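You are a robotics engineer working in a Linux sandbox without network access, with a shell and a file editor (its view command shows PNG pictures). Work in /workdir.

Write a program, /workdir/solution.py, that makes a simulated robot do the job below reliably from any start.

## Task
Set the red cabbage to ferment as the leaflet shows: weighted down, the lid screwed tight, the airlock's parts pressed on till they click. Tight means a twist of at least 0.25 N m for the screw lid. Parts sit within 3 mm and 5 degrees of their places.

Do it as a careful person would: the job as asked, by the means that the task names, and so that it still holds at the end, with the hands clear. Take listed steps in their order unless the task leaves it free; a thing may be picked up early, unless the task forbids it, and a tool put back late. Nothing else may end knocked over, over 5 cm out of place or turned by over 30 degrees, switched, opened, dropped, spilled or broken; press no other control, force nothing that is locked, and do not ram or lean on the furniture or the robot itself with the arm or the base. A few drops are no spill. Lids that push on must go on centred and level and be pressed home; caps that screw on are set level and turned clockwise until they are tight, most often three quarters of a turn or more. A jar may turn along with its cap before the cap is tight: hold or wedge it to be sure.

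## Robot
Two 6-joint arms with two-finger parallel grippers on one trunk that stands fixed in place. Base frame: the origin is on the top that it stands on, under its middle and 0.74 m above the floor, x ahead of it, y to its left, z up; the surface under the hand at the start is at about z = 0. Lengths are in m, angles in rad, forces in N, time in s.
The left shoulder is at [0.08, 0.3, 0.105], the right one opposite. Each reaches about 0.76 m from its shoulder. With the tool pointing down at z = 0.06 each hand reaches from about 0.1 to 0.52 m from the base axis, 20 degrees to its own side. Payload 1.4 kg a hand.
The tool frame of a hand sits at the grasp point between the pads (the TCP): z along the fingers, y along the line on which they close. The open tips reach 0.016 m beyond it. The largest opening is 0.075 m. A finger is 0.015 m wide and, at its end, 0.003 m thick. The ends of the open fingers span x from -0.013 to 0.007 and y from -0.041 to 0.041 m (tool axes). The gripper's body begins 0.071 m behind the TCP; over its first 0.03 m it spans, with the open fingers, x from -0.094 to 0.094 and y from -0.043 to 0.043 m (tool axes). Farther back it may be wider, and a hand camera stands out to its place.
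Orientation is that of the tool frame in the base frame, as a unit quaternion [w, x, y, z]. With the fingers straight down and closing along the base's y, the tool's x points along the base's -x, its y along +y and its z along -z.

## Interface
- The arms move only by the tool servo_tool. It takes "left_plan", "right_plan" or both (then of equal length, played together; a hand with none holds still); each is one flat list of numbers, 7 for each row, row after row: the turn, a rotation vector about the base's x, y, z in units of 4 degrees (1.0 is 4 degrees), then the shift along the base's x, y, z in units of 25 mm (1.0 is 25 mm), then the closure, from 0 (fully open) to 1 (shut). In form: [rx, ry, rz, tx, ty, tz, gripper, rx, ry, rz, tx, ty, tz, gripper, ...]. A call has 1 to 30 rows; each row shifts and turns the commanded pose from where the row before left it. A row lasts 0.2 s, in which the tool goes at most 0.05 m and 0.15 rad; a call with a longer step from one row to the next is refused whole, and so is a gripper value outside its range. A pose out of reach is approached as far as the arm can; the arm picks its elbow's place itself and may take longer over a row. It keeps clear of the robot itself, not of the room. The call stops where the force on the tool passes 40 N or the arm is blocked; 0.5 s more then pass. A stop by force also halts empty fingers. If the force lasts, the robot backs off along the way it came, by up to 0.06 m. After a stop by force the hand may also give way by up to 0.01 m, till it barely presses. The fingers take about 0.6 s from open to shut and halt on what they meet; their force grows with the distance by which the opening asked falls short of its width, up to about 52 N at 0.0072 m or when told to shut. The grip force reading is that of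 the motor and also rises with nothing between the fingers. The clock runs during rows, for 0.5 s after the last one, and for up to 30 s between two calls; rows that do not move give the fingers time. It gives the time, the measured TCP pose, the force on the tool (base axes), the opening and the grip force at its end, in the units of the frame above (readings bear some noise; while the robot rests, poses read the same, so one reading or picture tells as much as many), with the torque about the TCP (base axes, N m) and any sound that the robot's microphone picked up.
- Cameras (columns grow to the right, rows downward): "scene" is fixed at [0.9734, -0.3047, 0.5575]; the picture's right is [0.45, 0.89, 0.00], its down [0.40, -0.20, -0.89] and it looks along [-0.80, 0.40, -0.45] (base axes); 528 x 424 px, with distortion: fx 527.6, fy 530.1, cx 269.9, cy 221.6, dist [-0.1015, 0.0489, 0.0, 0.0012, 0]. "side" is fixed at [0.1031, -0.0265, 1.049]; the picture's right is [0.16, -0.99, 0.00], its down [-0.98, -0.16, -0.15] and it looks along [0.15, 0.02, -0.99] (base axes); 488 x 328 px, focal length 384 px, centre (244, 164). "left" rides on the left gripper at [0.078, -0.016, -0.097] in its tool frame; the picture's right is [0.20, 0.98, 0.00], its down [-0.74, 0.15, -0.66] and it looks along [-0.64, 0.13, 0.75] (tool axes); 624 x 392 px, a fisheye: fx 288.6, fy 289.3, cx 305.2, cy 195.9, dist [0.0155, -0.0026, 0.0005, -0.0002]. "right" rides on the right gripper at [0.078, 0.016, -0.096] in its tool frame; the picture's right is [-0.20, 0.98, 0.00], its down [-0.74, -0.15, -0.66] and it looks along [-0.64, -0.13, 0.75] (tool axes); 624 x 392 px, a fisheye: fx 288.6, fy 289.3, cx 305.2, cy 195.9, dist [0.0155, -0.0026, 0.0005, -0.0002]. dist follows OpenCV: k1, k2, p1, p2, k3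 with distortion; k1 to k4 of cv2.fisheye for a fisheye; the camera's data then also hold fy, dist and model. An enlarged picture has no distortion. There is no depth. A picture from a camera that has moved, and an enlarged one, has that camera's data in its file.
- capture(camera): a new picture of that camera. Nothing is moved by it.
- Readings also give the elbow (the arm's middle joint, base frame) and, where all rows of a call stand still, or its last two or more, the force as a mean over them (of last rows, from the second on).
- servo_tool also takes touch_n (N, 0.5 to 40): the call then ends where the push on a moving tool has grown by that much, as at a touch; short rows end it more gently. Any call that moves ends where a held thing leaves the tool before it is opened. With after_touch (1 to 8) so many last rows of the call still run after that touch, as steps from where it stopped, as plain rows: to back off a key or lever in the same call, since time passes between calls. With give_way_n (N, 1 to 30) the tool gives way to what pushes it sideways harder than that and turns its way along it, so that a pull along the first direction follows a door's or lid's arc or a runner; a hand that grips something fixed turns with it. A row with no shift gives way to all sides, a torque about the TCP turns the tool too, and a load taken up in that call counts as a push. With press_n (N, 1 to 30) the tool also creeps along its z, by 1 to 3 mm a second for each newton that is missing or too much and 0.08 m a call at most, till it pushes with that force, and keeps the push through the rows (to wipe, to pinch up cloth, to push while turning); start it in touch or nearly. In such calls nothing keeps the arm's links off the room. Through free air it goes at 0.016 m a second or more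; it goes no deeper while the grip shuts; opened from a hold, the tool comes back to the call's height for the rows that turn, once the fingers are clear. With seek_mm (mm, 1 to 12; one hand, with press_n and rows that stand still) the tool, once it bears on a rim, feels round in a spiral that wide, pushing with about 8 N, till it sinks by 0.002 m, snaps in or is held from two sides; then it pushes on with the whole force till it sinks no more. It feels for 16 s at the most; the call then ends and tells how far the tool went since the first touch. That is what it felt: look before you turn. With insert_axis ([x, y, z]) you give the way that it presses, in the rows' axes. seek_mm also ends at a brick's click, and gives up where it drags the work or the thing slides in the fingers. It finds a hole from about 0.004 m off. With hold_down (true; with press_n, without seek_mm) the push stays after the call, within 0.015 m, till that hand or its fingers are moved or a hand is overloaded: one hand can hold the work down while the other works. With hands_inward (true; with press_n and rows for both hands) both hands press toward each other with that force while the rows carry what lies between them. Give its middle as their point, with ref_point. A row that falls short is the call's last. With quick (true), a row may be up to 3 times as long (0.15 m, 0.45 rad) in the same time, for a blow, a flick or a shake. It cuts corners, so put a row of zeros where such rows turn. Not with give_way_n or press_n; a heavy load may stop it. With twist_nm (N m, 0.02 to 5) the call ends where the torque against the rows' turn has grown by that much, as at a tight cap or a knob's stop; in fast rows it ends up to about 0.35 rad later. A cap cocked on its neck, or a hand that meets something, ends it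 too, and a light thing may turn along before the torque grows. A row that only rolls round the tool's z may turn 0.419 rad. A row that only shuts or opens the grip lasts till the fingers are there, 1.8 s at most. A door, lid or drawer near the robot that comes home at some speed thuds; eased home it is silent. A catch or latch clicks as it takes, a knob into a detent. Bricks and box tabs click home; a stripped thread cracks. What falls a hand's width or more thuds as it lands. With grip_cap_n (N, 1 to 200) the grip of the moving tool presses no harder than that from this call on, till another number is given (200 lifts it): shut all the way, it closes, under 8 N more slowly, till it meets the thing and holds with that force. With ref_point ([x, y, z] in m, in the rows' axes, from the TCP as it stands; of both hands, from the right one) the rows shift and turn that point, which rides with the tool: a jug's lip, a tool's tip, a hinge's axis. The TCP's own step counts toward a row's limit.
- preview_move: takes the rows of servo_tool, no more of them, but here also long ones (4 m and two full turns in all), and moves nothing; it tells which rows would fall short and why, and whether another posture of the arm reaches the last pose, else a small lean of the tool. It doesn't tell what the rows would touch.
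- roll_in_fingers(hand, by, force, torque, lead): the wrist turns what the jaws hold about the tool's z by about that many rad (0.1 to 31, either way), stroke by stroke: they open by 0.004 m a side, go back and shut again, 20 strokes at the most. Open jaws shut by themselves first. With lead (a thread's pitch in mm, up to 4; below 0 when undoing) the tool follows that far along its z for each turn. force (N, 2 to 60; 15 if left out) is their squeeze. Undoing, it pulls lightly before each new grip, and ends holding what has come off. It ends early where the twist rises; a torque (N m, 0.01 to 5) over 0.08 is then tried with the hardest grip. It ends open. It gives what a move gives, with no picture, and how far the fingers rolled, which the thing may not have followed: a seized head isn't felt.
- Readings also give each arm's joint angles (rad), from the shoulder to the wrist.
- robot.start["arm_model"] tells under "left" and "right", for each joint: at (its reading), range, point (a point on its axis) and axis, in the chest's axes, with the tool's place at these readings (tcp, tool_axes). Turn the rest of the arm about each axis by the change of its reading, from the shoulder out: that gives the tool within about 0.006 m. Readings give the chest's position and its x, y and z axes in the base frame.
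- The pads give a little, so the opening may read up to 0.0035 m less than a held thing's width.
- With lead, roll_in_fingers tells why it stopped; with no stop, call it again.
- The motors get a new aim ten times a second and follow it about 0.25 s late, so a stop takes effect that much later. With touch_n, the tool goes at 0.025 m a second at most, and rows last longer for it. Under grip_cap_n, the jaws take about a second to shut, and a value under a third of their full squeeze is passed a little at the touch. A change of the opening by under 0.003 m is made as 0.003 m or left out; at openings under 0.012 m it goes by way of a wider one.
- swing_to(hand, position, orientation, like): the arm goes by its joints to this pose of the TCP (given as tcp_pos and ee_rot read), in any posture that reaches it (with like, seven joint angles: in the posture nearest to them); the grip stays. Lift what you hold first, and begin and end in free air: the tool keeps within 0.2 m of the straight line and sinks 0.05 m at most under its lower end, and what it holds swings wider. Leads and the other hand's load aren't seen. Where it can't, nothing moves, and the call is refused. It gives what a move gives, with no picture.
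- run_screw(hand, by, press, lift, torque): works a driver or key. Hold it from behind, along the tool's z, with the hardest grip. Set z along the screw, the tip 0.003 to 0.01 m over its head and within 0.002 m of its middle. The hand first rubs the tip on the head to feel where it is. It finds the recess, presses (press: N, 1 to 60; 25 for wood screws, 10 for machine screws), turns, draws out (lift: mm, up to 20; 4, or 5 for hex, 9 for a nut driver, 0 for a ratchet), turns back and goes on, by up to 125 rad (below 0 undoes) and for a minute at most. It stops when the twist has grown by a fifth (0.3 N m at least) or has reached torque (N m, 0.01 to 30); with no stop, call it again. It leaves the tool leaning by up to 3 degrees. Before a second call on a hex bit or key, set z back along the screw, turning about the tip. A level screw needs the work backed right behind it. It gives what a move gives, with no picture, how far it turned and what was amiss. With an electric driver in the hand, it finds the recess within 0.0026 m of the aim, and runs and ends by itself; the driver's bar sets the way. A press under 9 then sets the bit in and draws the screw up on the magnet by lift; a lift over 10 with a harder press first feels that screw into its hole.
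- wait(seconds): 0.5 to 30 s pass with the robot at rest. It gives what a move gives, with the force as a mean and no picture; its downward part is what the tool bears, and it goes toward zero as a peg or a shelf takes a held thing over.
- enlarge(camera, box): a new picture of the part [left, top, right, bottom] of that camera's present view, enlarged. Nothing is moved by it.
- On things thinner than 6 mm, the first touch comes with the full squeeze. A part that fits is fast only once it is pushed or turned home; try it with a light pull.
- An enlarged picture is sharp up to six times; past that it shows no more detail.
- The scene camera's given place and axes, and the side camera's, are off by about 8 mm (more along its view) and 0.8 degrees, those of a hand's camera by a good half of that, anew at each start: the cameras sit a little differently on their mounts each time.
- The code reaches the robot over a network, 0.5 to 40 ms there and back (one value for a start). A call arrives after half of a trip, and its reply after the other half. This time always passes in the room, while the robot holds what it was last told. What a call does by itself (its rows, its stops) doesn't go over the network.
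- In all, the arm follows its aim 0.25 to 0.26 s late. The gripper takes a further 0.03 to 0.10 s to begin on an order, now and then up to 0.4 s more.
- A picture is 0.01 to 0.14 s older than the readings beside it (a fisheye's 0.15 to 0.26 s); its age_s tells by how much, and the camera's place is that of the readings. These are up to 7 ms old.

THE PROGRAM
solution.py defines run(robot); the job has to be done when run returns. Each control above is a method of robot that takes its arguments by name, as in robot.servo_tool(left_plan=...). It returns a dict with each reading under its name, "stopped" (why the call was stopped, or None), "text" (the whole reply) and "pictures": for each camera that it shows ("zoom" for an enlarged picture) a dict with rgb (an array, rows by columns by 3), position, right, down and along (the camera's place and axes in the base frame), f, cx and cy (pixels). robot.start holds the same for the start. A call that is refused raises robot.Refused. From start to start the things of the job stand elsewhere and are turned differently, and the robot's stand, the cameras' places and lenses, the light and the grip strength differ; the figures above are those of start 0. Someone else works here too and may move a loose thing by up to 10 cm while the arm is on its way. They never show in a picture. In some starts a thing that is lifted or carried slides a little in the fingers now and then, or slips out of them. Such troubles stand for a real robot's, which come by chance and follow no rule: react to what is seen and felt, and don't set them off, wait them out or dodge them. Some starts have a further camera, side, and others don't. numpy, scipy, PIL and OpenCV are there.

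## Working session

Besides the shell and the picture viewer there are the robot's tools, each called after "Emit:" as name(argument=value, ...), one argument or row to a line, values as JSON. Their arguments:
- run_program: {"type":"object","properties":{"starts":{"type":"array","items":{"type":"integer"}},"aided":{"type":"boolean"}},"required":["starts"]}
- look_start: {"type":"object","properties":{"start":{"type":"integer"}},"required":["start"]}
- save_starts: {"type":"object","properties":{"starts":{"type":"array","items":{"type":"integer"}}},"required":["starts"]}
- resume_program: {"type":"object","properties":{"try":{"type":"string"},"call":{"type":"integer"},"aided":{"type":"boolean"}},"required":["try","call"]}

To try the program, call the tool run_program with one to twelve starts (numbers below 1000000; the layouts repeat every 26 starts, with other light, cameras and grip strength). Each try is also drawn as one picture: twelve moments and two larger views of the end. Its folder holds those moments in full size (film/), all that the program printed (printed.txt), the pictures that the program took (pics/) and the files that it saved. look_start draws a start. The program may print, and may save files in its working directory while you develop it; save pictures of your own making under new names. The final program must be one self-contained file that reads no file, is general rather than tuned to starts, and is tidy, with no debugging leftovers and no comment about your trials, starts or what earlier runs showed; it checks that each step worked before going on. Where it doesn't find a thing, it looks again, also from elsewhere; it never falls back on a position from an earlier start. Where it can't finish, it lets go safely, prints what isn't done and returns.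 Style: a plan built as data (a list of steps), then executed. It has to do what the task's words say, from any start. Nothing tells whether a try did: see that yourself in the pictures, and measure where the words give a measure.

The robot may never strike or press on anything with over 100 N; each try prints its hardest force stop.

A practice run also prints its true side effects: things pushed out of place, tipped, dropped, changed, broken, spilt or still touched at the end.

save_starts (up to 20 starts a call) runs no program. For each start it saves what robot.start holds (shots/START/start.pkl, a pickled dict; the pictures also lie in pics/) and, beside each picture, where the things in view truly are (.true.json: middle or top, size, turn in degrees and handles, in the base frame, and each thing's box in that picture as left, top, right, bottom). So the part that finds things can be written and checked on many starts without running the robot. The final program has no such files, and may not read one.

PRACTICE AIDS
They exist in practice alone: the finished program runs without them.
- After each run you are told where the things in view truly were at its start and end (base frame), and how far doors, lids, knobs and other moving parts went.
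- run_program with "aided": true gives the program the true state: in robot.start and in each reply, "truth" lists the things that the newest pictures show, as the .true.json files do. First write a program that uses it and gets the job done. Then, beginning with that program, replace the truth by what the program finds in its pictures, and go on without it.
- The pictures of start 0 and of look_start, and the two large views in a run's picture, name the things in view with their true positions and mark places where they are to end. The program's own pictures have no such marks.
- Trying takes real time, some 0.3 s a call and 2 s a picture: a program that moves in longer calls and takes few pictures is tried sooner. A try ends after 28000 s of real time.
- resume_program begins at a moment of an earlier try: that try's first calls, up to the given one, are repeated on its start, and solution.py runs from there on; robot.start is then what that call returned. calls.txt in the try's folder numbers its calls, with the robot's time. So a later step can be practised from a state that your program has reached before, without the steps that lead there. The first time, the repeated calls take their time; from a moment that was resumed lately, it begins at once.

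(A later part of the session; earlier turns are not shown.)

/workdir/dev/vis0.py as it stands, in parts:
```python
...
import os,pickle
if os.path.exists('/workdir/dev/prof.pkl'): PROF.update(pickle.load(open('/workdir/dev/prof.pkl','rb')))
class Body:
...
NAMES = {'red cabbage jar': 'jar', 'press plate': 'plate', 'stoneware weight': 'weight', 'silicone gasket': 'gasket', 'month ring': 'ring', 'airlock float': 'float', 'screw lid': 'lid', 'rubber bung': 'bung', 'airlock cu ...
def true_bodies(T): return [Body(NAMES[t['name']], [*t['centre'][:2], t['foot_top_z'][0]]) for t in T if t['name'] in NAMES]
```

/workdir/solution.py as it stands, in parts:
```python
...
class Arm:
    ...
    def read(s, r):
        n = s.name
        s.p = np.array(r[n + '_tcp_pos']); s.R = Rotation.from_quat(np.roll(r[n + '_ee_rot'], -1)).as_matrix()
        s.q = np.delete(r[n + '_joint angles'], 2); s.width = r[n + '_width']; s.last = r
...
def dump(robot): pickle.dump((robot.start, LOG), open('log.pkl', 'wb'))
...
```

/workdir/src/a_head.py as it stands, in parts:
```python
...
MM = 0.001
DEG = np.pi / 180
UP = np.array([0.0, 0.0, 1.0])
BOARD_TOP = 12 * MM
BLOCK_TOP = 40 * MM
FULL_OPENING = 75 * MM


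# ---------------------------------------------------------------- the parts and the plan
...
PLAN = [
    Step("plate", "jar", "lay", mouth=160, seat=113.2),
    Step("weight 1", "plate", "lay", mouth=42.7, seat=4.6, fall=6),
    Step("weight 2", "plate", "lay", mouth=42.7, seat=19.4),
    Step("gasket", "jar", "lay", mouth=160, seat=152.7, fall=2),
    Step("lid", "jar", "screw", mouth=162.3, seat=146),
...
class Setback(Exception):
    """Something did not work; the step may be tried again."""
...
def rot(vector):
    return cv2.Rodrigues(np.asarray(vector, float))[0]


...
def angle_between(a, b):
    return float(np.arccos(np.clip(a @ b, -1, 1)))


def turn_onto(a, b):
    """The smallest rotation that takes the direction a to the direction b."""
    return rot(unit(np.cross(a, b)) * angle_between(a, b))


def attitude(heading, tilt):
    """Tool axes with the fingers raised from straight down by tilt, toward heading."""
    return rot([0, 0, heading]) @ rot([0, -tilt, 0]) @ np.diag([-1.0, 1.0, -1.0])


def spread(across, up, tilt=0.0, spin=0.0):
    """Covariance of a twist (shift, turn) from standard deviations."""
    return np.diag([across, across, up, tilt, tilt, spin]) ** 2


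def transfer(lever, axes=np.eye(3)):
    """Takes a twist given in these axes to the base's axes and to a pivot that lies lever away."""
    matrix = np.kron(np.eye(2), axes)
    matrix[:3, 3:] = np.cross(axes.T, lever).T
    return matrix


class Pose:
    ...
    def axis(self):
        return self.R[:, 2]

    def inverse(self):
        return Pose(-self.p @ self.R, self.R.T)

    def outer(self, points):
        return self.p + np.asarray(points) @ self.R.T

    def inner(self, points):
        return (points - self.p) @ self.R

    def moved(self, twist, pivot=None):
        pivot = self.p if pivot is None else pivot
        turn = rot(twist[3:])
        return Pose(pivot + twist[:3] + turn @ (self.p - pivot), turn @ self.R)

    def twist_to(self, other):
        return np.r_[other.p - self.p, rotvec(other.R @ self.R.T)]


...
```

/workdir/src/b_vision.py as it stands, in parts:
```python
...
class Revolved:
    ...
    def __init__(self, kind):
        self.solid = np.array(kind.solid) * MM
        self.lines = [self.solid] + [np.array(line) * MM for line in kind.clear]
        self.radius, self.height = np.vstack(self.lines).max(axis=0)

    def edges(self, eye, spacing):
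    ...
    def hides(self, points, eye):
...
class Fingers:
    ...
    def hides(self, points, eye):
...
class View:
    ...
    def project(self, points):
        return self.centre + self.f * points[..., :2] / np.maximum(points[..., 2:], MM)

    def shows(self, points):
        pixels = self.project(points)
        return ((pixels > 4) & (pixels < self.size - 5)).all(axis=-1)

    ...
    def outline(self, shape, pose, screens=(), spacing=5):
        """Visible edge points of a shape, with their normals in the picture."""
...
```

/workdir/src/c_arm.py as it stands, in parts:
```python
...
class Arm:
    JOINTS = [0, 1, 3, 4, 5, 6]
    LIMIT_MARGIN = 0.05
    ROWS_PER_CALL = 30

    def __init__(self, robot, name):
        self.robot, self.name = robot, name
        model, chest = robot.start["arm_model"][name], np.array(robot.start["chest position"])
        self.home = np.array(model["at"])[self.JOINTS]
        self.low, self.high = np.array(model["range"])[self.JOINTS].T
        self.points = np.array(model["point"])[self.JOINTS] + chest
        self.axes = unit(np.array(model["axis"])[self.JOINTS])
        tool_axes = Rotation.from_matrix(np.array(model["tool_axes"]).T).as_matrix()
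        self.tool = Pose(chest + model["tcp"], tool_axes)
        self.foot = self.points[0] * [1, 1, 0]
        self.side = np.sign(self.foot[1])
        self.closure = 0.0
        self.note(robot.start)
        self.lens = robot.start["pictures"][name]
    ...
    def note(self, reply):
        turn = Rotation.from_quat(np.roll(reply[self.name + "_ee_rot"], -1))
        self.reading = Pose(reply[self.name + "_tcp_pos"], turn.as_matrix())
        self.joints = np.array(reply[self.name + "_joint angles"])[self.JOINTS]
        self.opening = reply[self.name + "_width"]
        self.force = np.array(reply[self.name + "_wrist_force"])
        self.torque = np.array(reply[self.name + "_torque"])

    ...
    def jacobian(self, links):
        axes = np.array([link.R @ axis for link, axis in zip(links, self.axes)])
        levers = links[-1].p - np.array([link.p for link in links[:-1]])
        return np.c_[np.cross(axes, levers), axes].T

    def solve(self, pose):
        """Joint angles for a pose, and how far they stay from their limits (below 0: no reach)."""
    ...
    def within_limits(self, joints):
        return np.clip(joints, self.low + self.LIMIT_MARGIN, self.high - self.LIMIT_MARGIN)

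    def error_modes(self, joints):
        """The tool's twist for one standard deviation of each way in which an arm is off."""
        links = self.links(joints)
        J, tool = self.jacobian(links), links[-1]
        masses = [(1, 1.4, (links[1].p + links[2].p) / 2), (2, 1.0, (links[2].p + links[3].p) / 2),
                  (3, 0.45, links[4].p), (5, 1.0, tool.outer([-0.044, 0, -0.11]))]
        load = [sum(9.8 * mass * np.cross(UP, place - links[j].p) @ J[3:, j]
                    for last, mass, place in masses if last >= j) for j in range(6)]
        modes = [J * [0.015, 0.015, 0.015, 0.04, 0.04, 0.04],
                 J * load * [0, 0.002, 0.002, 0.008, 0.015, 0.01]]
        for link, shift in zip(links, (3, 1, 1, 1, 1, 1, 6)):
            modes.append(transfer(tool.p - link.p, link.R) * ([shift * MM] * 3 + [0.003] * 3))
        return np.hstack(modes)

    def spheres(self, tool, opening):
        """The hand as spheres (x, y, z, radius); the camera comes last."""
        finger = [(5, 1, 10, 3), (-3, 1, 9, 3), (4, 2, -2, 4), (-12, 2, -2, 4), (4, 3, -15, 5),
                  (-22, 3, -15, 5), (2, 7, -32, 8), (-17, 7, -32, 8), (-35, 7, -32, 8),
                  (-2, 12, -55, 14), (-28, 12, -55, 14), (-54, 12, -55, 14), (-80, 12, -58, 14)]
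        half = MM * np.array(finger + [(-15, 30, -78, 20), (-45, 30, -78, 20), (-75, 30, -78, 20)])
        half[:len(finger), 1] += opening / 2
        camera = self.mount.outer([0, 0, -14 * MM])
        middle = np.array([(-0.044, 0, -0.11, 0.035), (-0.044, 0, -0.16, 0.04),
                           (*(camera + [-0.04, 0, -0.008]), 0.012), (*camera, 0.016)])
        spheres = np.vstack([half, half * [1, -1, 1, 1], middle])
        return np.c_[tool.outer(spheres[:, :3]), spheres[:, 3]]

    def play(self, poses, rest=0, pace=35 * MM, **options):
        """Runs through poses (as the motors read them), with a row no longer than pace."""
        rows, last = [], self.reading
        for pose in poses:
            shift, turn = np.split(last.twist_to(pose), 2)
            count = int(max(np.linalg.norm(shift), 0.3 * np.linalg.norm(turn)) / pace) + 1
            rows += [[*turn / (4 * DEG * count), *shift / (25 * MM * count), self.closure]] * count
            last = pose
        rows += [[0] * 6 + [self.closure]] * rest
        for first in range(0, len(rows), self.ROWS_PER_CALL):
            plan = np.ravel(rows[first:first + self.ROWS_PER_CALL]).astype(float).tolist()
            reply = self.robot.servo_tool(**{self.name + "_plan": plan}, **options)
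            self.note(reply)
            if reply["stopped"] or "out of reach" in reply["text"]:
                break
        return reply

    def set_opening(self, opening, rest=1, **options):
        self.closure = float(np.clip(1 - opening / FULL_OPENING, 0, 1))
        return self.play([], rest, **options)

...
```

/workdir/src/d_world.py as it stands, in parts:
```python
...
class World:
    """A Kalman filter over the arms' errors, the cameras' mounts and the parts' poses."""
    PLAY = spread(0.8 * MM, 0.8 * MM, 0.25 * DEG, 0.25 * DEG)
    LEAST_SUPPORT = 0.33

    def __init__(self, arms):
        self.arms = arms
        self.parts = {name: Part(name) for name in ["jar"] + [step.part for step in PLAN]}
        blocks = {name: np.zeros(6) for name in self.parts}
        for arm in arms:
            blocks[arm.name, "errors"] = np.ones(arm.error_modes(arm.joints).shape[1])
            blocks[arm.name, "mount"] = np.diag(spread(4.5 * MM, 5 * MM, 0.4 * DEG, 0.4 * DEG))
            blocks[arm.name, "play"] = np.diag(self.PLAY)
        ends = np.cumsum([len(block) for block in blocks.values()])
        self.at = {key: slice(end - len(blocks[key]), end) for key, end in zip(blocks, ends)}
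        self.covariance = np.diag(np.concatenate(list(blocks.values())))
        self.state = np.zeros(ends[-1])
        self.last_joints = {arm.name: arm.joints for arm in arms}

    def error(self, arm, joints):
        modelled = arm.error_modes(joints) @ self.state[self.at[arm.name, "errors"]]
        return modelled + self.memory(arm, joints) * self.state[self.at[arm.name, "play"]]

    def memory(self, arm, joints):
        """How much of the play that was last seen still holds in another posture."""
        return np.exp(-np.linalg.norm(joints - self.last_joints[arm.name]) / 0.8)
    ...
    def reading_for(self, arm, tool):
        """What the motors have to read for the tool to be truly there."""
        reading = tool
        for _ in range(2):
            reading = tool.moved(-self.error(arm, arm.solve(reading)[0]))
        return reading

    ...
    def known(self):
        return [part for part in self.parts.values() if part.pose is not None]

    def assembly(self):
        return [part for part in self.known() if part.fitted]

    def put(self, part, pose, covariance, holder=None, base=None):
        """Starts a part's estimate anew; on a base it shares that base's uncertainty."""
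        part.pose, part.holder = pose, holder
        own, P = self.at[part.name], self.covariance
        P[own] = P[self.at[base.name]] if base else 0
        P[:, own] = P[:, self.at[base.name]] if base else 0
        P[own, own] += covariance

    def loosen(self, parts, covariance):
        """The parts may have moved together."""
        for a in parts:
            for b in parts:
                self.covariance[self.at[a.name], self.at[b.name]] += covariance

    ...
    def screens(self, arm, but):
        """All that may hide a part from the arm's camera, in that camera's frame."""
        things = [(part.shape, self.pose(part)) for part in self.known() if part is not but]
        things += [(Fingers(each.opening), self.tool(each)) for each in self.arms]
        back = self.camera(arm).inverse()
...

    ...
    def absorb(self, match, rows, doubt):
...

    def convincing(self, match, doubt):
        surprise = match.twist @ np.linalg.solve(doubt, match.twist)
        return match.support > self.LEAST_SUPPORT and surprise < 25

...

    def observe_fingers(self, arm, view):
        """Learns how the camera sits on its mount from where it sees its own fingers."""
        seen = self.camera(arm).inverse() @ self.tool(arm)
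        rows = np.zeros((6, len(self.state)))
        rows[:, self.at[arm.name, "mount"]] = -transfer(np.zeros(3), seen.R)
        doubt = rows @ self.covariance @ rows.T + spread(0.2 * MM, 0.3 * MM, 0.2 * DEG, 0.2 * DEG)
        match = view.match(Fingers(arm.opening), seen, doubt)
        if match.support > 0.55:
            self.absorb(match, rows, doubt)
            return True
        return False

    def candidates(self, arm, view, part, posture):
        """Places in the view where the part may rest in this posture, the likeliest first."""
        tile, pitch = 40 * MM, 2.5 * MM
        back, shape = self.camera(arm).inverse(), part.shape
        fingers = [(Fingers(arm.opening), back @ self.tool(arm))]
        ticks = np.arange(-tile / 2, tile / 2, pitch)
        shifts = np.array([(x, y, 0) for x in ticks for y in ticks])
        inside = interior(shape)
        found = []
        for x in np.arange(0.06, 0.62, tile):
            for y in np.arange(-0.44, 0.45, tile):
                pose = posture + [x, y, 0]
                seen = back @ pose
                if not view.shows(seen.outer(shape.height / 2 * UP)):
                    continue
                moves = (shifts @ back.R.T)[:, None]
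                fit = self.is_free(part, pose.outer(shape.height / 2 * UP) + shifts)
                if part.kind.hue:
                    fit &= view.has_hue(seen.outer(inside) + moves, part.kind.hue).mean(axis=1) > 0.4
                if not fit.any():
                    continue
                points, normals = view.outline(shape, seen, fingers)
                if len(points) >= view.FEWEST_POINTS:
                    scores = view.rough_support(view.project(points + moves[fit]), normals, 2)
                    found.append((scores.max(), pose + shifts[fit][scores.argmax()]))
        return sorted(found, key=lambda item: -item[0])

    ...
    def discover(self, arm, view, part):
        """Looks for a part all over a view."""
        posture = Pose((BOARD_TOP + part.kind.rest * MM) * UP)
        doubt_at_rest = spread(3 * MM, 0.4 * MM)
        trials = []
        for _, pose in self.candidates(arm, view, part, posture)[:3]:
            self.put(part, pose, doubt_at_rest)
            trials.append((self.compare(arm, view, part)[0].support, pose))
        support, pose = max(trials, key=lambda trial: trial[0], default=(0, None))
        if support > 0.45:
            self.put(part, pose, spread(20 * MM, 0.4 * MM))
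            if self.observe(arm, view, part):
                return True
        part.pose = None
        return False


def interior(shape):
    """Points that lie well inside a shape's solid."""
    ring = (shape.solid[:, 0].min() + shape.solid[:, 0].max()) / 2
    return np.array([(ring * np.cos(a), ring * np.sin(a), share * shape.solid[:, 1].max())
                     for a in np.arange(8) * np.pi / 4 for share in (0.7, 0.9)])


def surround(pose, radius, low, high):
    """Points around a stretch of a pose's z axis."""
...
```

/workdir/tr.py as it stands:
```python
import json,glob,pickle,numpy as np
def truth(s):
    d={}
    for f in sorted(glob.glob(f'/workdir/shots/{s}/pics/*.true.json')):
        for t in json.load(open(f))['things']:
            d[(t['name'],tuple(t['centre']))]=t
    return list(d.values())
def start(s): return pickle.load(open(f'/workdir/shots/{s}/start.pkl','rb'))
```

```bash
cd /workdir && cat > src/e_pilot.py <<'EOF'
# ---------------------------------------------------------------- moving among the things

class Pilot:
    """Takes the tools to true poses, clear of all that is known."""
    ROOM = 25 * MM   # a gap that is wide enough not to matter

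    def __init__(self, world):
        self.world = world

    def columns(self, but=()):
        """What stands in the way, as upright cylinders (x, y, radius, top)."""
        rows = [(0, 0, 2.0, BOARD_TOP), (0, 0, 0.06, 2.0)]
        rows += [(*arm.foot[:2], 0.055, 0.14) for arm in self.world.arms]
        rows += [(*place[:2], 33 * MM, BLOCK_TOP) for place in self.world.sockets.values()]
        rows += self.world.surroundings
        for part in self.world.known():
            if not part.holder and part not in but:
                lean = np.hypot(*part.pose.axis[:2])
                for radius, height in part.shape.shoulders:
                    x, y, z = part.pose.outer(height * UP)
                    rows.append((x, y, radius, z + radius * lean))
        return np.array(rows)

    def body(self, arm, joints, opening):
        """The arm as groups of spheres: fingers, hand, forearm and what it carries."""
        links = arm.links(joints)
        tool = links[-1].moved(self.world.error(arm, joints))
        groups = [*arm.spheres(tool, opening), beads(links[2].p, links[4].p, 0.045)]
        for part in self.world.known():
            if part.holder is arm:
                rims = surround(tool @ part.pose, part.shape.radius, 0, part.shape.height)
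                groups.append(np.c_[rims, np.zeros(len(rims))])
        return groups, beads(links[1].p, links[2].p, 0.04)

    def gaps(self, arm, postures, opening, but=()):
        """For each posture, the gap between each group of spheres and each obstacle."""
        columns = self.columns(but)
        other = self.world.partner(arm)
        groups, upper_arm = self.body(other, other.joints, other.opening)
        partner = np.vstack([*groups, upper_arm])
        table = []
        for joints in postures:
            groups, upper_arm = self.body(arm, joints, opening)
            row = [sphere_gap(groups[1], upper_arm)]
            for spheres in groups:
                aside = np.linalg.norm(spheres[:, None, :2] - columns[:, :2], axis=2) - columns[:, 2]
                above = spheres[:, 2:3] - columns[:, 3]
                away = np.where((aside > 0) & (above > 0), np.hypot(aside, above),
                                np.maximum(aside, above))
                row += [*(away - spheres[:, 3:]).min(axis=0), sphere_gap(spheres, partner)]
            table.append(row)
        return np.array(table)

    def awkwardness(self, arm, tools, opening, but):
        """A cost for these tool poses: infinite where they are out of reach or would collide."""
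        postures, rooms = zip(*(arm.solve(self.world.reading_for(arm, tool)) for tool in tools))
        if min(rooms) < 0:
            return np.inf
        gaps = self.gaps(arm, postures, opening, but).min(axis=0)
        if gaps.min() < -2 * MM:
            return np.inf
        return (np.maximum(0, 1 - gaps / self.ROOM) ** 2).sum() + max(0, 1 - min(rooms) / 0.2) ** 2

    def route(self, arm, goal):
        """Postures that lead to the goal, no higher over the things than is needed."""
        ends = [arm.within_limits(arm.solve(pose)[0]) for pose in (arm.reading, goal)]
        needed = np.minimum(self.gaps(arm, ends, arm.opening).min(axis=0) - MM, self.ROOM)
        routes = []
        for height in max(arm.reading.p[2], goal.p[2]) + np.arange(0, 0.34, 0.03):
            rise, fall = (arm.ascent(joints, min(height, 0.38)) for joints in ends)
            count = int(np.abs(fall[-1] - rise[-1]).max() / 0.06) + 2
            route = rise[:-1] + list(np.linspace(rise[-1], fall[-1], count)) + fall[-2::-1]
            routes.append(((self.gaps(arm, route, arm.opening) - needed).min(), route))
            if routes[-1][0] >= 0:
                break
        spare, route = max(routes, key=lambda item: item[0])
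        if spare < -0.7 * self.ROOM:
            raise Setback("no free way for the hand")
        return route

    def travel(self, arm, tool):
        route = self.route(arm, self.world.reading_for(arm, tool))
        arm.play([arm.links(joints)[-1] for joints in route[1:]], rest=3)
        if np.linalg.norm(arm.reading.p - arm.links(route[-1])[-1].p) > 30 * MM:
            raise Setback("the hand did not get there")

    def glide(self, arm, tool, **options):
        return arm.play([self.world.reading_for(arm, tool)], **options)

    def settle(self, arm, tool, point=PADS, tolerance=0.7 * MM):
        """Works against the joints' friction until a point of the tool is where it should be."""
        for _ in range(6):
            now = self.world.tool(arm)
            shift, turn = tool.outer(point) - now.outer(point), now.twist_to(tool)[3:]
            turn *= np.linalg.norm(turn) > DEG
            if np.linalg.norm(shift * [1, 1, 0.7]) < tolerance and not turn.any():
                return
            arm.play([arm.reading.moved(np.r_[shift, turn], now.outer(point))], rest=1, pace=5 * MM)


def beads(a, b, radius):
    return np.c_[np.linspace(a, b, 7), np.full(7, radius)]


def sphere_gap(some, others):
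    between = np.linalg.norm(some[:, None, :3] - others[:, :3], axis=2)
    return (between - some[:, 3:] - others[:, 3]).min()


EOF
cat > src/f_lookout.py <<'EOF'
# ---------------------------------------------------------------- looking

class Lookout:
    """Decides which pictures to take, and from where."""
    # x, y toward the arm's own side, z, tilt and roll in degrees
    STATIONS = [(0.22, 0.26, 0.21, 20, 35), (0.22, 0.32, 0.20, 20, 100), (0.26, 0.13, 0.23, 18, 70),
                (0.27, 0.15, 0.23, 18, -100), (0.22, 0.32, 0.20, 20, -70), (0.36, 0.28, 0.20, 18, 20)]
    WIDE = np.array([(-0.68, 0, 1), (0.68, 0, 1), (0, -0.8, 1), (0, 0.25, 1)])

    def __init__(self, world, pilot):
        self.world, self.pilot = world, pilot

    def look(self, arm, *parts, least=World.LEAST_SUPPORT):
        """Takes a close picture of these parts. Tells for each whether it was seen."""
        world = self.world
        points = [surround(world.pose(part), part.shape.radius + 14 * MM, -8 * MM,
                           part.shape.height + 8 * MM) for part in parts]
        view = world.photograph(arm, np.vstack(points))
        return [world.observe(arm, view, part, least) for part in parts]

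    def scan(self, arm):
        """Takes a wide picture, and looks in it for the parts that are missing."""
        world = self.world
        view = world.photograph(arm, world.camera(arm).outer(self.WIDE))
        world.observe_fingers(arm, view)
        for part in world.known():
            if world.in_plain_view(arm, view, part):
                world.observe(arm, view, part)
        for part in sorted(world.missing(), key=lambda p: (not p.kind.hue, -p.shape.radius)):
            pose = world.discover(arm, view, part)
            if pose:
                world.put(part, pose, spread(4 * MM, 0.4 * MM))
                if all(self.look(arm, part, least=0.42)):
                    world.welcome(part)
                else:
                    part.pose = None

    def station(self, arm, number):
        x, y, z, tilt, roll = self.STATIONS[number]
        place = np.array([x, y * arm.side, z])
        roll = rot([0, 0, arm.side * roll * DEG])
        return Pose(place, attitude(arm.heading(place), tilt * DEG) @ roll)

    def search(self):
        """Goes from station to station until no part is missing."""
        for number in range(len(self.STATIONS)):
            for arm in self.world.arms:
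                if not self.world.missing():
                    return
                station = self.station(arm, number)
                if self.pilot.awkwardness(arm, [station], FULL_OPENING, ()) < 3:
                    arm.set_opening(FULL_OPENING)
                    self.pilot.travel(arm, station)
                    self.scan(arm)


EOF
python3 - <<'EOF'
s=open('src/a_head.py').read()
s=s.replace("FULL_OPENING = 75 * MM\n","FULL_OPENING = 75 * MM\nPADS = np.array([1.5, 0, 8.5]) * MM   # where the fingers hold a part, in the tool's frame\n")
open('src/a_head.py','w').write(s)

s=open('src/b_vision.py').read()
s=s.replace("""        self.radius, self.height = np.vstack(self.lines).max(axis=0)
""","""        corners = np.unique(np.vstack(self.lines), axis=0)
        self.radius, self.height = corners.max(axis=0)
        wide, high = (corners > np.array([self.radius, self.height]) - 3.5 * MM).T
        self.shoulders = {(self.radius, corners[wide, 1].max()), (corners[high, 0].max(), self.height)}
""")
open('src/b_vision.py','w').write(s)

s=open('src/c_arm.py').read()
old=s[s.index("    def spheres(self"):s.index("    def play(self")]
new='''    def spheres(self, tool, opening):
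        """The fingers, and the rest of the hand, as spheres (x, y, z, radius)."""
        finger = self.FINGER + [0, opening / 2, 0, 0]
        camera = self.mount.outer([0, 0, -14 * MM])
        stalk = [(*(camera + [-0.04, 0, -0.008]), 0.014), (*camera, 0.019)]
        groups = [np.vstack([finger, finger * [1, -1, 1, 1]]), np.vstack([self.HAND, stalk])]
        return [np.c_[tool.outer(group[:, :3]), group[:, 3]] for group in groups]

'''
s=s.replace(old,new)
s=s.replace("""    ROWS_PER_CALL = 30
""","""    ROWS_PER_CALL = 30
    FINGER = MM * np.array([(5, 1, 10, 3), (-3, 1, 9, 3), (4, 2, -2, 4), (-12, 2, -2, 4),
                            (4, 3, -15, 5), (-22, 3, -15, 5)]
                           + [(x, 7, -32, 8) for x in (2, -17, -35)]
                           + [(x, 12, -55, 14) for x in (-2, -28, -54, -80)])
    HAND = MM * np.array([(x, y, -78, 20) for x in (-15, -45, -75) for y in (-30, 30)]
                         + [(-44, 0, -110, 35), (-44, 0, -160, 40)])
""")
s=s.replace('''    def error_modes(self''','''    def ascent(self, joints, height):
        """Postures that raise the tool straight up, as far as the joints allow."""
        postures = [joints]
        while len(postures) < 20:
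            links = self.links(postures[-1])
            rise, J = min(height - links[-1].p[2], 25 * MM), self.jacobian(links)
            if rise < 2 * MM:
                break
            change = np.linalg.solve(J.T @ J + 3e-4 * np.eye(6), J[2] * rise)
            postures.append(self.within_limits(postures[-1] + change))
        return postures

    def error_modes(self''')
open('src/c_arm.py','w').write(s)

s=open('src/d_world.py').read()
s=s.replace("""        self.last_joints = {arm.name: arm.joints for arm in arms}
""","""        self.last_joints = {arm.name: arm.joints for arm in arms}
        self.sockets = {}        # places of the block, known from the parts that stood in it
        self.surroundings = []   # the room around the board, where other things may stand
        self.stack = {}          # the assembly's poses on the jar while the jar is missing

    def partner(self, arm):
        return next(other for other in self.arms if other is not arm)
""")
s=s.replace("""    def assembly(self):""","""    def missing(self):
        return [part for part in self.parts.values() if part.pose is None and part not in self.stack]

    def assembly(self):""")
s=s.replace("""    def loosen(self""","""    def forget(self, part):
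        \"\"\"A part is no longer where it was. The assembly goes missing as a whole.\"\"\"
        jar = self.parts["jar"]
        lost = self.assembly() if part.fitted else [part]
        self.stack.update({p: p.pose + -jar.pose.p for p in lost if p.fitted and p is not jar})
        for each in lost:
            each.pose = each.holder = None

    def welcome(self, part):
        \"\"\"Takes in a part that was just found, with all that its place tells.\"\"\"
        if part.kind.rest:
            self.sockets[part] = part.pose.p
        if part.name == "jar":
            while self.stack:
                rider, pose = self.stack.popitem()
                self.put(rider, pose + part.pose.p, spread(0.5 * MM, 0.5 * MM), base=part)
            x, y, _ = part.pose.p
            self.surroundings = self.surroundings or [
                (x + 3.16, y, 3, 0.06), (x + 3.19, y, 3, 0.13), (x + 3.22, y, 3, 0.27),
                (x, y - 3.43, 3, 0.12)]

    def loosen(self""")
old=s[s.index("    def convincing("):s.index("    def observe_fingers")]
new='''    def observe(self, arm, view, part, least=LEAST_SUPPORT):
        match, rows, doubt = self.compare(arm, view, part)
        if match.support < least or match.twist @ np.linalg.solve(doubt, match.twist) > 25:
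            return False
        self.absorb(match, rows, doubt)
        return True

    def in_plain_view(self, arm, view, part):
        seen = self.camera(arm).inverse() @ self.pose(part)
        points = surround(seen, part.shape.radius, 0.5 * part.shape.height, part.shape.height)
        visible = view.shows(points) & (np.linalg.norm(points, axis=1) < self.SIGHT)
        for screen, place in self.screens(arm, part):
            visible &= ~screen.hides(place.inner(points), place.inverse().p)
        return visible.mean() > 0.7

'''
s=s.replace(old,new)
s=s.replace("    LEAST_SUPPORT = 0.33\n","    LEAST_SUPPORT = 0.33\n    SIGHT = 0.48   # farther off, the parts are too small to be told apart\n")
s=s.replace("""                if not view.shows(seen.outer(shape.height / 2 * UP)):
                    continue""","""                middle = seen.outer(shape.height / 2 * UP)
                if not view.shows(middle) or np.linalg.norm(middle) > self.SIGHT:
                    continue""")
old=s[s.index("        if support > 0.45:\n"):s.index("def interior")]
s=s.replace(old,"""        part.pose = None
        return pose if support > 0.45 else None


""")
s=s.replace("""            trials.append((self.compare(arm, view, part)[0].support, pose))""","""            if self.in_plain_view(arm, view, part):
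                trials.append((self.compare(arm, view, part)[0].support, pose))""")
open('src/d_world.py','w').write(s)
EOF
cat > src/g_job.py <<'EOF'
# ---------------------------------------------------------------- the job

@dataclass
class Grasp:
    arm: Arm
    hold: Pose            # the tool in the part's frame
    attitude: np.ndarray  # the tool's axes while it puts the part in


def hold_of(kind, spin, tilt, side):
    axes = attitude(spin, tilt)
    pads = kind.grip_height * MM * UP + side * kind.grip_side * MM * axes[:, 1]
    return Pose(pads - axes @ PADS, axes)


class Job:
    STROKE = 60 * DEG

    def __init__(self, robot):
        self.world = World([Arm(robot, "left"), Arm(robot, "right")])
        self.pilot = Pilot(self.world)
        self.lookout = Lookout(self.world, self.pilot)

    def opening(self, part, gap=11 * MM):
        return min(part.kind.grip_width * MM + 2 * gap, FULL_OPENING)

    def choose_grasp(self, part, base, step):
        """The hand, tilt and headings that suit both taking the part and putting it in."""
        kind, options = part.kind, []
        sweep = [-self.STROKE / 2, self.STROKE / 2] if step.action == "screw" else [0]
        for arm in sorted(self.world.arms, key=lambda a: np.linalg.norm(a.foot - part.pose.p)):
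            for tilt in np.arange(10, 61, 5) * DEG:
                if options and tilt > options[0][1] + 11 * DEG:
                    break
                for side in (-1, 1) if kind.grip_side else (0,):
                    def putting(spin):
                        tools = [hold_of(kind, spin + turn, tilt, side) + base.pose.p + z * MM * UP
                                 for z in (step.mouth + 8, step.seat) for turn in sweep]
                        return self.pilot.awkwardness(arm, tools, self.opening(part),
                                                      [part, *self.world.assembly()])

                    def taking(spin):
                        tool = part.pose @ hold_of(kind, spin, tilt, side)
                        return self.pilot.awkwardness(arm, [tool], self.opening(part), [part])

                    put_cost, heading = cheapest(putting, arm.heading(base.pose.p), 15 * DEG, 1)
                    if put_cost == np.inf:
                        continue
                    take_cost, spin = cheapest(taking, arm.heading(part.pose.p), 15 * DEG, 7)
                    if take_cost < np.inf:
                        grasp = Grasp(arm, hold_of(kind, spin, tilt, side), attitude(heading, tilt))
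                        options.append((put_cost + take_cost + 3 * tilt, tilt, grasp))
            if options:
                return min(options, key=lambda option: option[0])[2]
        raise Setback(f"no hand reaches the {part.name}")

    def take(self, part, grasp):
        world, arm = self.world, grasp.arm
        arm.set_opening(self.opening(part))
        hover = part.shape.height - part.kind.grip_height * MM + 30 * MM
        self.pilot.travel(arm, part.pose @ grasp.hold + hover * UP)
        world.loosen([part], spread(3 * MM, 0.2 * MM))
        for height in (hover - 20 * MM, 0):
            if not all(self.lookout.look(arm, part)):
                world.forget(part)
                raise Setback(f"the {part.name} is not where it was")
            self.pilot.glide(arm, part.pose @ grasp.hold + (height + 3 * MM) * UP, pace=10 * MM)
            self.pilot.settle(arm, part.pose @ grasp.hold + height * UP)
        arm.set_opening(0, rest=2, grip_cap_n=part.kind.grip_force)
        if abs(arm.opening - part.kind.grip_width * MM) > 6 * MM:
            raise Setback(f"the fingers missed the {part.name}")
        held = world.tool(arm).inverse() @ part.pose
        held = held + [0, -held.outer(grasp.hold.outer(PADS))[1], 0]
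        world.put(part, held, np.zeros((6, 6)), holder=arm)
        self.may_have_slid(part, 1)
        arm.play([arm.reading + (part.kind.rest and 25 * MM) * UP + 15 * MM * UP], pace=6 * MM)

    def may_have_slid(self, part, scale):
        lever = transfer(part.pose.p - PADS)
        slide = scale * np.array([1.5 * MM, 0.5 * MM, 1.5 * MM, 1.5 * DEG, 3 * DEG, 1.5 * DEG])
        self.world.loosen([part], lever @ np.diag(slide ** 2) @ lever.T)

    def tool_for(self, part, base, height, axes):
        """The tool's pose that holds the part upright at a height over the base's foot."""
        axes = turn_onto(axes @ part.pose.axis, UP) @ axes
        return Pose(base.pose.outer(height * MM * UP) - axes @ part.pose.p, axes)

    def bring(self, part, base, step, grasp):
        world, arm = self.world, grasp.arm
        self.pilot.travel(arm, self.tool_for(part, base, step.mouth + 22, grasp.attitude))
        world.loosen(world.assembly(), spread(2 * MM, 0.2 * MM))
        self.may_have_slid(part, 1)
        for height in (step.mouth + 9, step.mouth + 3):
            seen = self.lookout.look(arm, part, base)
            if not all(seen):
                raise Setback(f"not seen {seen}")
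            self.pilot.settle(arm, self.tool_for(part, base, height, grasp.attitude), part.pose.p)
            self.may_have_slid(part, 0.2)

    def height_of(self, part, base):
        return base.pose.inner(self.world.pose(part).p)[2] / MM

    def release(self, part, base, step):
        world, arm = self.world, part.holder
        arm.set_opening(self.opening(part, 2.5 * MM), rest=2)
        world.put(part, Pose(base.pose.outer(step.seat * MM * UP)),
                  spread(1.5 * MM, 3 * MM, 2 * DEG), base=base)
        part.fitted = True
        arm.play([arm.reading + 30 * MM * UP], pace=8 * MM, rest=2)
        self.lookout.look(arm, base, part)

    def lay(self, part, base, step, grasp):
        arm = grasp.arm
        for _ in range(2):
            drop = self.height_of(part, base) - step.seat - step.fall
            arm.play([arm.reading + -drop * MM * UP], pace=4 * MM, rest=1)
        self.may_have_slid(part, 0.5)
        self.lookout.look(arm, part, base)
        self.release(part, base, step)

    def press(self, part, base, step, grasp):
        arm = grasp.arm
        drop = self.height_of(part, base) - step.seat
        arm.play([arm.reading + -drop * MM * UP], pace=3 * MM, rest=1)
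        self.may_have_slid(part, 0.5)
        self.lookout.look(arm, part, base)
        for force in (10, 22):
            reply = arm.play([], rest=8, press_n=force, insert_axis=[0, 0, -1])
            self.may_have_slid(part, 1)
            self.lookout.look(arm, part, base)
            if "click" in reply["text"]:
                break
        self.release(part, base, step)

    def screw(self, part, base, step, grasp):
        arm, world = grasp.arm, self.world
        for _ in range(2):
            drop = self.height_of(part, base) - step.seat - 3
            arm.play([arm.reading + -drop * MM * UP], pace=3 * MM, rest=1)
        self.lookout.look(arm, part, base)
        self.release(part, base, step)

    def park(self, arm):
        self.pilot.travel(arm, Pose([0.26, 0.33 * arm.side, 0.21], attitude(0, 22 * DEG)))

    def carry_out(self, step):
        part, base = self.world.parts[step.part], self.world.parts[step.base]
        self.lookout.search()
        if part.pose is None or base.pose is None:
            raise Setback("not found")
        grasp = self.choose_grasp(part, base, step)
        self.take(part, grasp)
        self.bring(part, base, step, grasp)
        getattr(self, step.action)(part, base, step, grasp)
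        self.park(grasp.arm)


def run(robot):
    job = Job(robot)
    for step in PLAN:
        job.carry_out(step)
EOF
cat > dev/tail.py <<'EOF'


# ================================================================ development only
import pickle, time, traceback, os, base64
np.set_printoptions(precision=1, suppress=True, linewidth=220)
TRUE = {'jar': 'red cabbage jar', 'plate': 'press plate', 'weight': 'stoneware weight', 'gasket': 'silicone gasket', 'lid': 'screw lid', 'ring': 'month ring', 'bung': 'rubber bung', 'cup': 'airlock cup', 'float': 'airlock float', 'cap': 'airlock cap'}
class Spy:
    def __init__(s, robot):
        s.r, s.start, s.Refused, s.n, s.truth, s.calls, s.job, s.states = robot, robot.start, robot.Refused, 0, None, [], None, {}
    def __getattr__(s, name):
        def call(**k):
            s.n += 1
            r = getattr(s.r, name)(**k)
            if r.get('truth'): s.truth = r['truth']
            s.calls.append((s.n, name, k, {a: b for a, b in r.items() if a != 'pictures'}))
            if name == 'enlarge':
                s.pic = r['pictures']['zoom']
            elif name == 'servo_tool':
                h = 'left' if 'left_plan' in k else 'right'; rows = np.reshape(k[h + '_plan'], (-1, 7))
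                extra = [l for l in r['text'].split('\n') if l and not l.startswith(('left_', 'right_', 'chest', 'clock', 'left joints', 'right joints'))]
                print(f"  #{s.n} t{r['clock']:.0f} {h[0]} n{len(rows)} d{rows[:, 3:6].sum(0) * 25} r{rows[:, :3].sum(0) * 4} -> {np.array(r[h + '_tcp_pos']) * 1e3} w{r[h + '_width'] * 1e3:.1f}/{r[h + '_finger_force']:.0f} F{np.array(r[h + '_wrist_force'])} T{r[h + '_torque']}", {a: b for a, b in k.items() if 'plan' not in a} or '', r['stopped'] or '', extra or '')
            else:
                print(f'  #{s.n}', name, k, r['stopped'])
            return r
        return call
def snapshot(job):
    w = job.world; nm = lambda x: x.name if x else None
    return pickle.dumps(dict(state=w.state, cov=w.covariance.astype('f8'), last=w.last_joints, sockets={p.name: v for p, v in w.sockets.items()}, sur=w.surroundings,
        parts={n: (p.pose and (p.pose.p, p.pose.R), nm(p.holder), p.fitted) for n, p in w.parts.items()},
        arms={a.name: dict(closure=a.closure) for a in w.arms}))
def restore(job, blob):
    d = pickle.loads(blob); w = job.world; A = {a.name: a for a in w.arms}
    w.state, w.covariance, w.last_joints, w.surroundings = d['state'], d['cov'], d['last'], d['sur']
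    w.sockets = {w.parts[n]: v for n, v in d['sockets'].items()}
    for n, (pose, h, f) in d['parts'].items():
        p = w.parts[n]; p.pose, p.holder, p.fitted = pose and Pose(*pose), A.get(h), f
    for n, a in d['arms'].items(): A[n].closure = a['closure']
def instrument(job, spy):
    w = job.world; spy.job = job; cur = {}
    def flush():
        if cur.get('im') is not None: cv2.imwrite('ov_%03d.jpg' % cur['n'], cur['im'][::-1, ::-1], [1, 88])
    op = w.photograph
    def photograph(arm, pts):
        flush(); v = op(arm, pts); v.n = spy.n; v.ov = np.ascontiguousarray(spy.pic['rgb'][..., ::-1]); cur.update(n=spy.n, im=v.ov)
        pickle.dump((snapshot(job), arm.name, {a.name: (a.reading.p, a.reading.R, a.joints, a.opening) for a in w.arms}, spy.pic, spy.truth), open('pic_%03d.pkl' % spy.n, 'wb'))
        return v
    w.photograph = photograph
    oc, oo = w.compare, w.observe
    def compare(arm, view, part):
        r = oc(arm, view, part); cur['m'] = r
        if r[0].support > 0 and cur.get('draw'):
            seen = (w.camera(arm).inverse() @ w.pose(part)).moved(r[0].twist)
            for u in view.project(view.outline(part.shape, seen, w.screens(arm, part), 9)[0]): cv2.circle(view.ov, tuple(int(x * 8) for x in u), 7, (0, 255, 0) if r[0].support > .33 else (0, 0, 255), -1, cv2.LINE_AA, 3)
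        return r
    def observe(arm, view, part, *a, **k):
        cur['draw'] = 1; ok = oo(arm, view, part, *a, **k); cur['draw'] = 0; m, _, doubt = cur['m']; P = w.pose(part); c = P.outer(part.shape.height / 2 * UP); msg = ''
        T = [t for t in spy.truth or [] if t['name'] == TRUE[part.name.split()[0]]]
        if T:
            t = min(T, key=lambda t: np.linalg.norm(c - t['centre'])); msg = f"err{(c - t['centre']) * 1e3} truetilt {t['tilt']} yaw {t.get('yaw')}"
        print(f"    @{view.n} {arm.name[0]} {part.name} {'ok' if ok else 'MISS'} s{m.support:.2f} x{m.twist @ np.linalg.solve(doubt, m.twist):.0f} tw{m.twist[:3] * 1e3}{m.twist[3:] / DEG} at{P.p * 1e3} lean{P.axis[:2] / DEG} {msg}")
        return ok
    w.compare, w.observe = compare, observe
    of = w.observe_fingers
    def fingers(arm, view):
        ok = of(arm, view); print(f'    @{view.n} fingers', ok, w.state[w.at[arm.name, 'mount']][:3] * 1e3); return ok
    w.observe_fingers = fingers
    def wrap(name):
        f = getattr(job, name)
        def g(*a, **k):
            open('state_%03d.pkl' % spy.n, 'wb').write(snapshot(job))
            print(f'== {name} after #{spy.n}', getattr(a[0], 'name', getattr(a[0], 'part', '')) if a else '', 'cpu %.0f' % time.process_time())
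            try: r = f(*a, **k)
            except Setback as e:
                print('!! SETBACK in', name, e); raise
            if isinstance(r, Grasp): print('   grasp', r.arm.name, 'tilt %.0f' % (angle_between(r.hold.axis, -UP) / DEG), 'spin %.0f' % (np.arctan2(r.hold.axis[1], r.hold.axis[0]) / DEG))
            return r
        setattr(job, name, g)
    for n in WRAP:
        if hasattr(job, n): wrap(n)
    return flush
WRAP = ['carry_out', 'attempt', 'choose_grasp', 'take', 'bring', 'lay', 'press', 'screw', 'release', 'tighten', 'push_home', 'check', 'turn_over', 'recover']
RESUME = None
def experiment(job, spy): 
    if hasattr(job, 'work'): return job.work(PLAN)
    for step in PLAN:
        if not job.world.parts[step.part].fitted: job.carry_out(step)
def run(robot):
    spy = Spy(robot)
    if RESUME:
        first = pickle.load(open(f'/workdir/runs/{RESUME[0]}/first.pkl', 'rb')); spy.start = first
    pickle.dump(spy.start, open('first.pkl', 'wb'))
    job = Job(spy)
    if RESUME:
        restore(job, open(f'/workdir/runs/{RESUME[0]}/state_%03d.pkl' % RESUME[1], 'rb').read()); spy.n = RESUME[1]
        r = spy.wait(seconds=0.5)
        for a in job.world.arms: a.note(r)
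    flush = instrument(job, spy)
    try: experiment(job, spy)
    except Exception: traceback.print_exc(); print(traceback.format_exc())
    finally:
        flush(); pickle.dump(spy.calls, open('calls.pkl', 'wb'))
EOF
cat > build.sh <<'EOF'
#!/bin/bash
# usage: build.sh [extra files]  (dev build);  build.sh final
cd /workdir
if [ "$1" = final ]; then cat src/*.py > solution.py; else cat src/*.py dev/tail.py "$@" > solution.py; fi
python3 -c "import ast;ast.parse(open('/workdir/solution.py').read())"
EOF
chmod +x build.sh; ./build.sh
cat > dev/s2.py <<'EOF'
import sys,pickle,time,glob; sys.path[:0]=['/workdir','/workdir/dev']
exec(''.join(open(f).read() for f in sorted(glob.glob('/workdir/src/*.py'))))
np.set_printoptions(precision=2,suppress=True,linewidth=200)
import tr
from vis0 import NAMES
class Rb: pass
for s in map(int,sys.argv[1:]):
    rb=Rb(); rb.start=tr.start(s); J=Job(rb); W=J.world; k=1
    for t in tr.truth(s):
        if t['name'] in NAMES:
            n=NAMES[t['name']]
            if n=='weight': n+=' %d'%k; k+=1
            p=W.parts[n]; W.put(p,Pose([*t['centre'][:2],t['foot_top_z'][0]]),spread(MM,MM)); W.welcome(p)
    if W.missing(): print(s,'missing',[p.name for p in W.missing()]); continue
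    for a in W.arms:
        a.reading=Pose([0.26, 0.33 * a.side, 0.21], attitude(0, 22 * DEG)); a.joints=a.solve(a.reading)[0]
    out=[]; t0=time.time()
    for st in PLAN:
        p,b=W.parts[st.part],W.parts[st.base]
        try:
            g=J.choose_grasp(p,b,st); tool=p.pose@g.hold; q=g.arm.solve(tool)[0]
            G=J.pilot.gaps(g.arm,[q],J.opening(p),[p])[0]; G[1]=1
            out.append('%s:%s t%.0f h%.0f g%.0f'%(p.name[:4],g.arm.name[0],angle_between(g.hold.axis,-UP)/DEG,(np.arctan2(g.hold.axis[1],g.hold.axis[0])-g.arm.heading(p.pose.p))/DEG,G.min()*1e3))
        except Setback as e: out.append(str(e))
        p.pose=Pose(b.pose.outer(st.seat*MM*UP)); p.fitted=True
    print(s,W.parts['jar'].pose.p[:2],' | '.join(out),'%.0fs'%(time.time()-t0))
EOF
export OMP_NUM_THREADS=1 OPENBLAS_NUM_THREADS=1; python3 -c "
import tr
print([(s,[t['centre'][:2] for t in tr.truth(s) if 'jar' in t['name']][0]) for s in range(26)])"; python3 dev/s2.py 0 1 2 5
```

```text
[(0, [0.336, 0.066]), (1, [0.343, 0.079]), (2, [0.362, 0.07]), (3, [0.257, 0.047]), (4, [0.343, 0.088]), (5, [0.329, 0.058]), (6, [0.334, 0.078]), (7, [0.308, 0.053]), (8, [0.28, 0.054]), (9, [0.344, 0.059]), (10, [0.302, 0.061]), (11, [0.306, 0.081]), (12, [0.27, 0.05]), (13, [0.332, 0.086]), (14, [0.31, 0.049]), (15, [0.282, 0.052]), (16, [0.299, 0.079]), (17, [0.294, 0.076]), (18, [0.368, 0.057]), (19, [0.294, 0.079]), (20, [0.329, 0.078]), (21, [0.323, 0.048]), (22, [0.279, 0.082]), (23, [0.318, 0.068]), (24, [0.306, 0.068]), (25, [0.311, 0.057])]Traceback (most recent call last):
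  File "/workdir/dev/s2.py", line 21, in <module>
    g=J.choose_grasp(p,b,st); tool=p.pose@g.hold; q=g.arm.solve(tool)[0]
  File "<string>", line 1034, in choose_grasp
NameError: name 'cheapest' is not defined
```

```bash
cd /workdir && python3 - <<'EOF'
s=open('src/g_job.py').read()
s=s.replace('''class Job:
''','''def cheapest(cost, middle, stride, count):
    """The least cost, and its angle, among angles around a preferred one."""
    turns = stride * np.arange(-count, count + 1)
    return min((cost(middle + turn) + 0.2 * turn ** 2, middle + turn) for turn in turns)


class Job:
''')
open('src/g_job.py','w').write(s)
EOF
export OMP_NUM_THREADS=1 OPENBLAS_NUM_THREADS=1; (python3 dev/s2.py 0 1 2 5 18 4 > /tmp/a.txt &  python3 dev/s2.py 3 12 8 22 19 10; wait; cat /tmp/a.txt)
```

```text
3 [0.26 0.05] plat:l t20 h-0 g35 | weig:l t15 h-0 g31 | weig:l t15 h15 g34 | gask:l t15 h45 g18 | lid:r t30 h15 g26 | ring:l t20 h30 g5 | bung:r t30 h45 g3 | cup:r t30 h-30 g4 | floa:r t40 h-30 g19 | cap:r t35 h-30 g21 5s
12 [0.27 0.05] plat:l t20 h0 g34 | weig:l t15 h0 g38 | weig:l t15 h15 g34 | gask:l t15 h45 g18 | lid:r t30 h-15 g25 | ring:l t20 h30 g4 | bung:r t30 h45 g3 | cup:r t35 h-45 g18 | floa:r t40 h-15 g21 | cap:r t35 h-15 g18 6s
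8 [0.28 0.05] plat:l t20 h-0 g34 | weig:l t15 h0 g20 | weig:l t15 h0 g47 | gask:l t20 h-15 g20 | lid:r t30 h15 g33 | ring:l t25 h45 g26 | bung:r t30 h45 g3 | cup:r t35 h-75 g18 | floa:r t40 h-30 g23 | cap:r t40 h-30 g19 6s
22 [0.28 0.08] plat:l t20 h-0 g33 | weig:l t15 h0 g33 | weig:l t15 h-0 g29 | gask:l t15 h45 g19 | lid:r t30 h15 g32 | ring:l t20 h45 g13 | bung:r t30 h45 g3 | cup:r t35 h-30 g18 | floa:r t40 h-15 g24 | cap:r t40 h-30 g19 6s
19 [0.29 0.08] plat:l t20 h0 g32 | weig:l t15 h0 g27 | weig:l t15 h0 g50 | gask:l t20 h-15 g22 | lid:r t30 h15 g33 | ring:l t20 h30 g19 | bung:r t30 h45 g3 | cup:r t40 h-30 g18 | floa:r t45 h-15 g19 | cap:r t40 h-30 g18 6s
10 [0.3  0.06] plat:l t20 h0 g33 | weig:l t15 h0 g26 | weig:l t15 h-0 g49 | gask:l t15 h0 g21 | lid:r t30 h15 g29 | ring:l t25 h30 g25 | bung:r t30 h45 g3 | cup:r t35 h-30 g18 | floa:r t40 h-15 g22 | cap:r t40 h-30 g17 6s
0 [0.34 0.07] plat:l t20 h0 g33 | weig:l t20 h0 g35 | weig:l t20 h0 g48 | gask:l t20 h0 g33 | lid:r t35 h15 g23 | ring:l t25 h30 g46 | bung:r t35 h45 g3 | cup:r t40 h-30 g18 | floa:r t45 h0 g19 | cap:r t40 h-30 g16 7s
1 [0.34 0.08] plat:l t20 h0 g34 | weig:l t20 h-0 g42 | weig:l t20 h0 g47 | gask:l t20 h0 g33 | lid:r t35 h15 g21 | ring:l t25 h30 g43 | bung:r t35 h60 g3 | cup:r t40 h30 g18 | floa:r t45 h0 g20 | cap:r t40 h-15 g16 7s
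2 [0.36 0.07] plat:l t25 h0 g32 | weig:l t20 h0 g36 | weig:l t20 h0 g47 | gask:l t20 h0 g31 | lid:r t35 h15 g21 | ring:l t25 h15 g35 | bung:r t35 h60 g3 | cup:r t40 h30 g18 | floa:r t45 h0 g20 | cap:r t45 h-15 g12 7s
5 [0.33 0.06] plat:l t20 h-0 g33 | weig:l t20 h0 g36 | weig:l t20 h0 g48 | gask:l t20 h0 g35 | lid:r t30 h15 g24 | ring:l t25 h30 g43 | bung:r t30 h45 g3 | cup:r t40 h-30 g18 | floa:r t45 h-0 g20 | cap:r t40 h-30 g16 6s
18 [0.37 0.06] plat:l t25 h-0 g32 | weig:l t20 h0 g39 | weig:l t20 h-0 g47 | gask:l t20 h0 g33 | lid:r t35 h-15 g24 | ring:l t25 h15 g40 | bung:r t35 h60 g3 | cup:r t40 h30 g18 | floa:r t45 h0 g21 | cap:r t40 h-15 g18 7s
4 [0.34 0.09] plat:l t20 h0 g33 | weig:l t15 h-0 g34 | weig:l t15 h0 g49 | gask:l t20 h0 g30 | lid:r t35 h15 g23 | ring:l t25 h30 g42 | bung:r t35 h45 g3 | cup:r t40 h30 g18 | floa:r t45 h-0 g20 | cap:r t45 h-30 g12 7s
```

```bash
cd /workdir && ./build.sh
```

```text
(no output)
```

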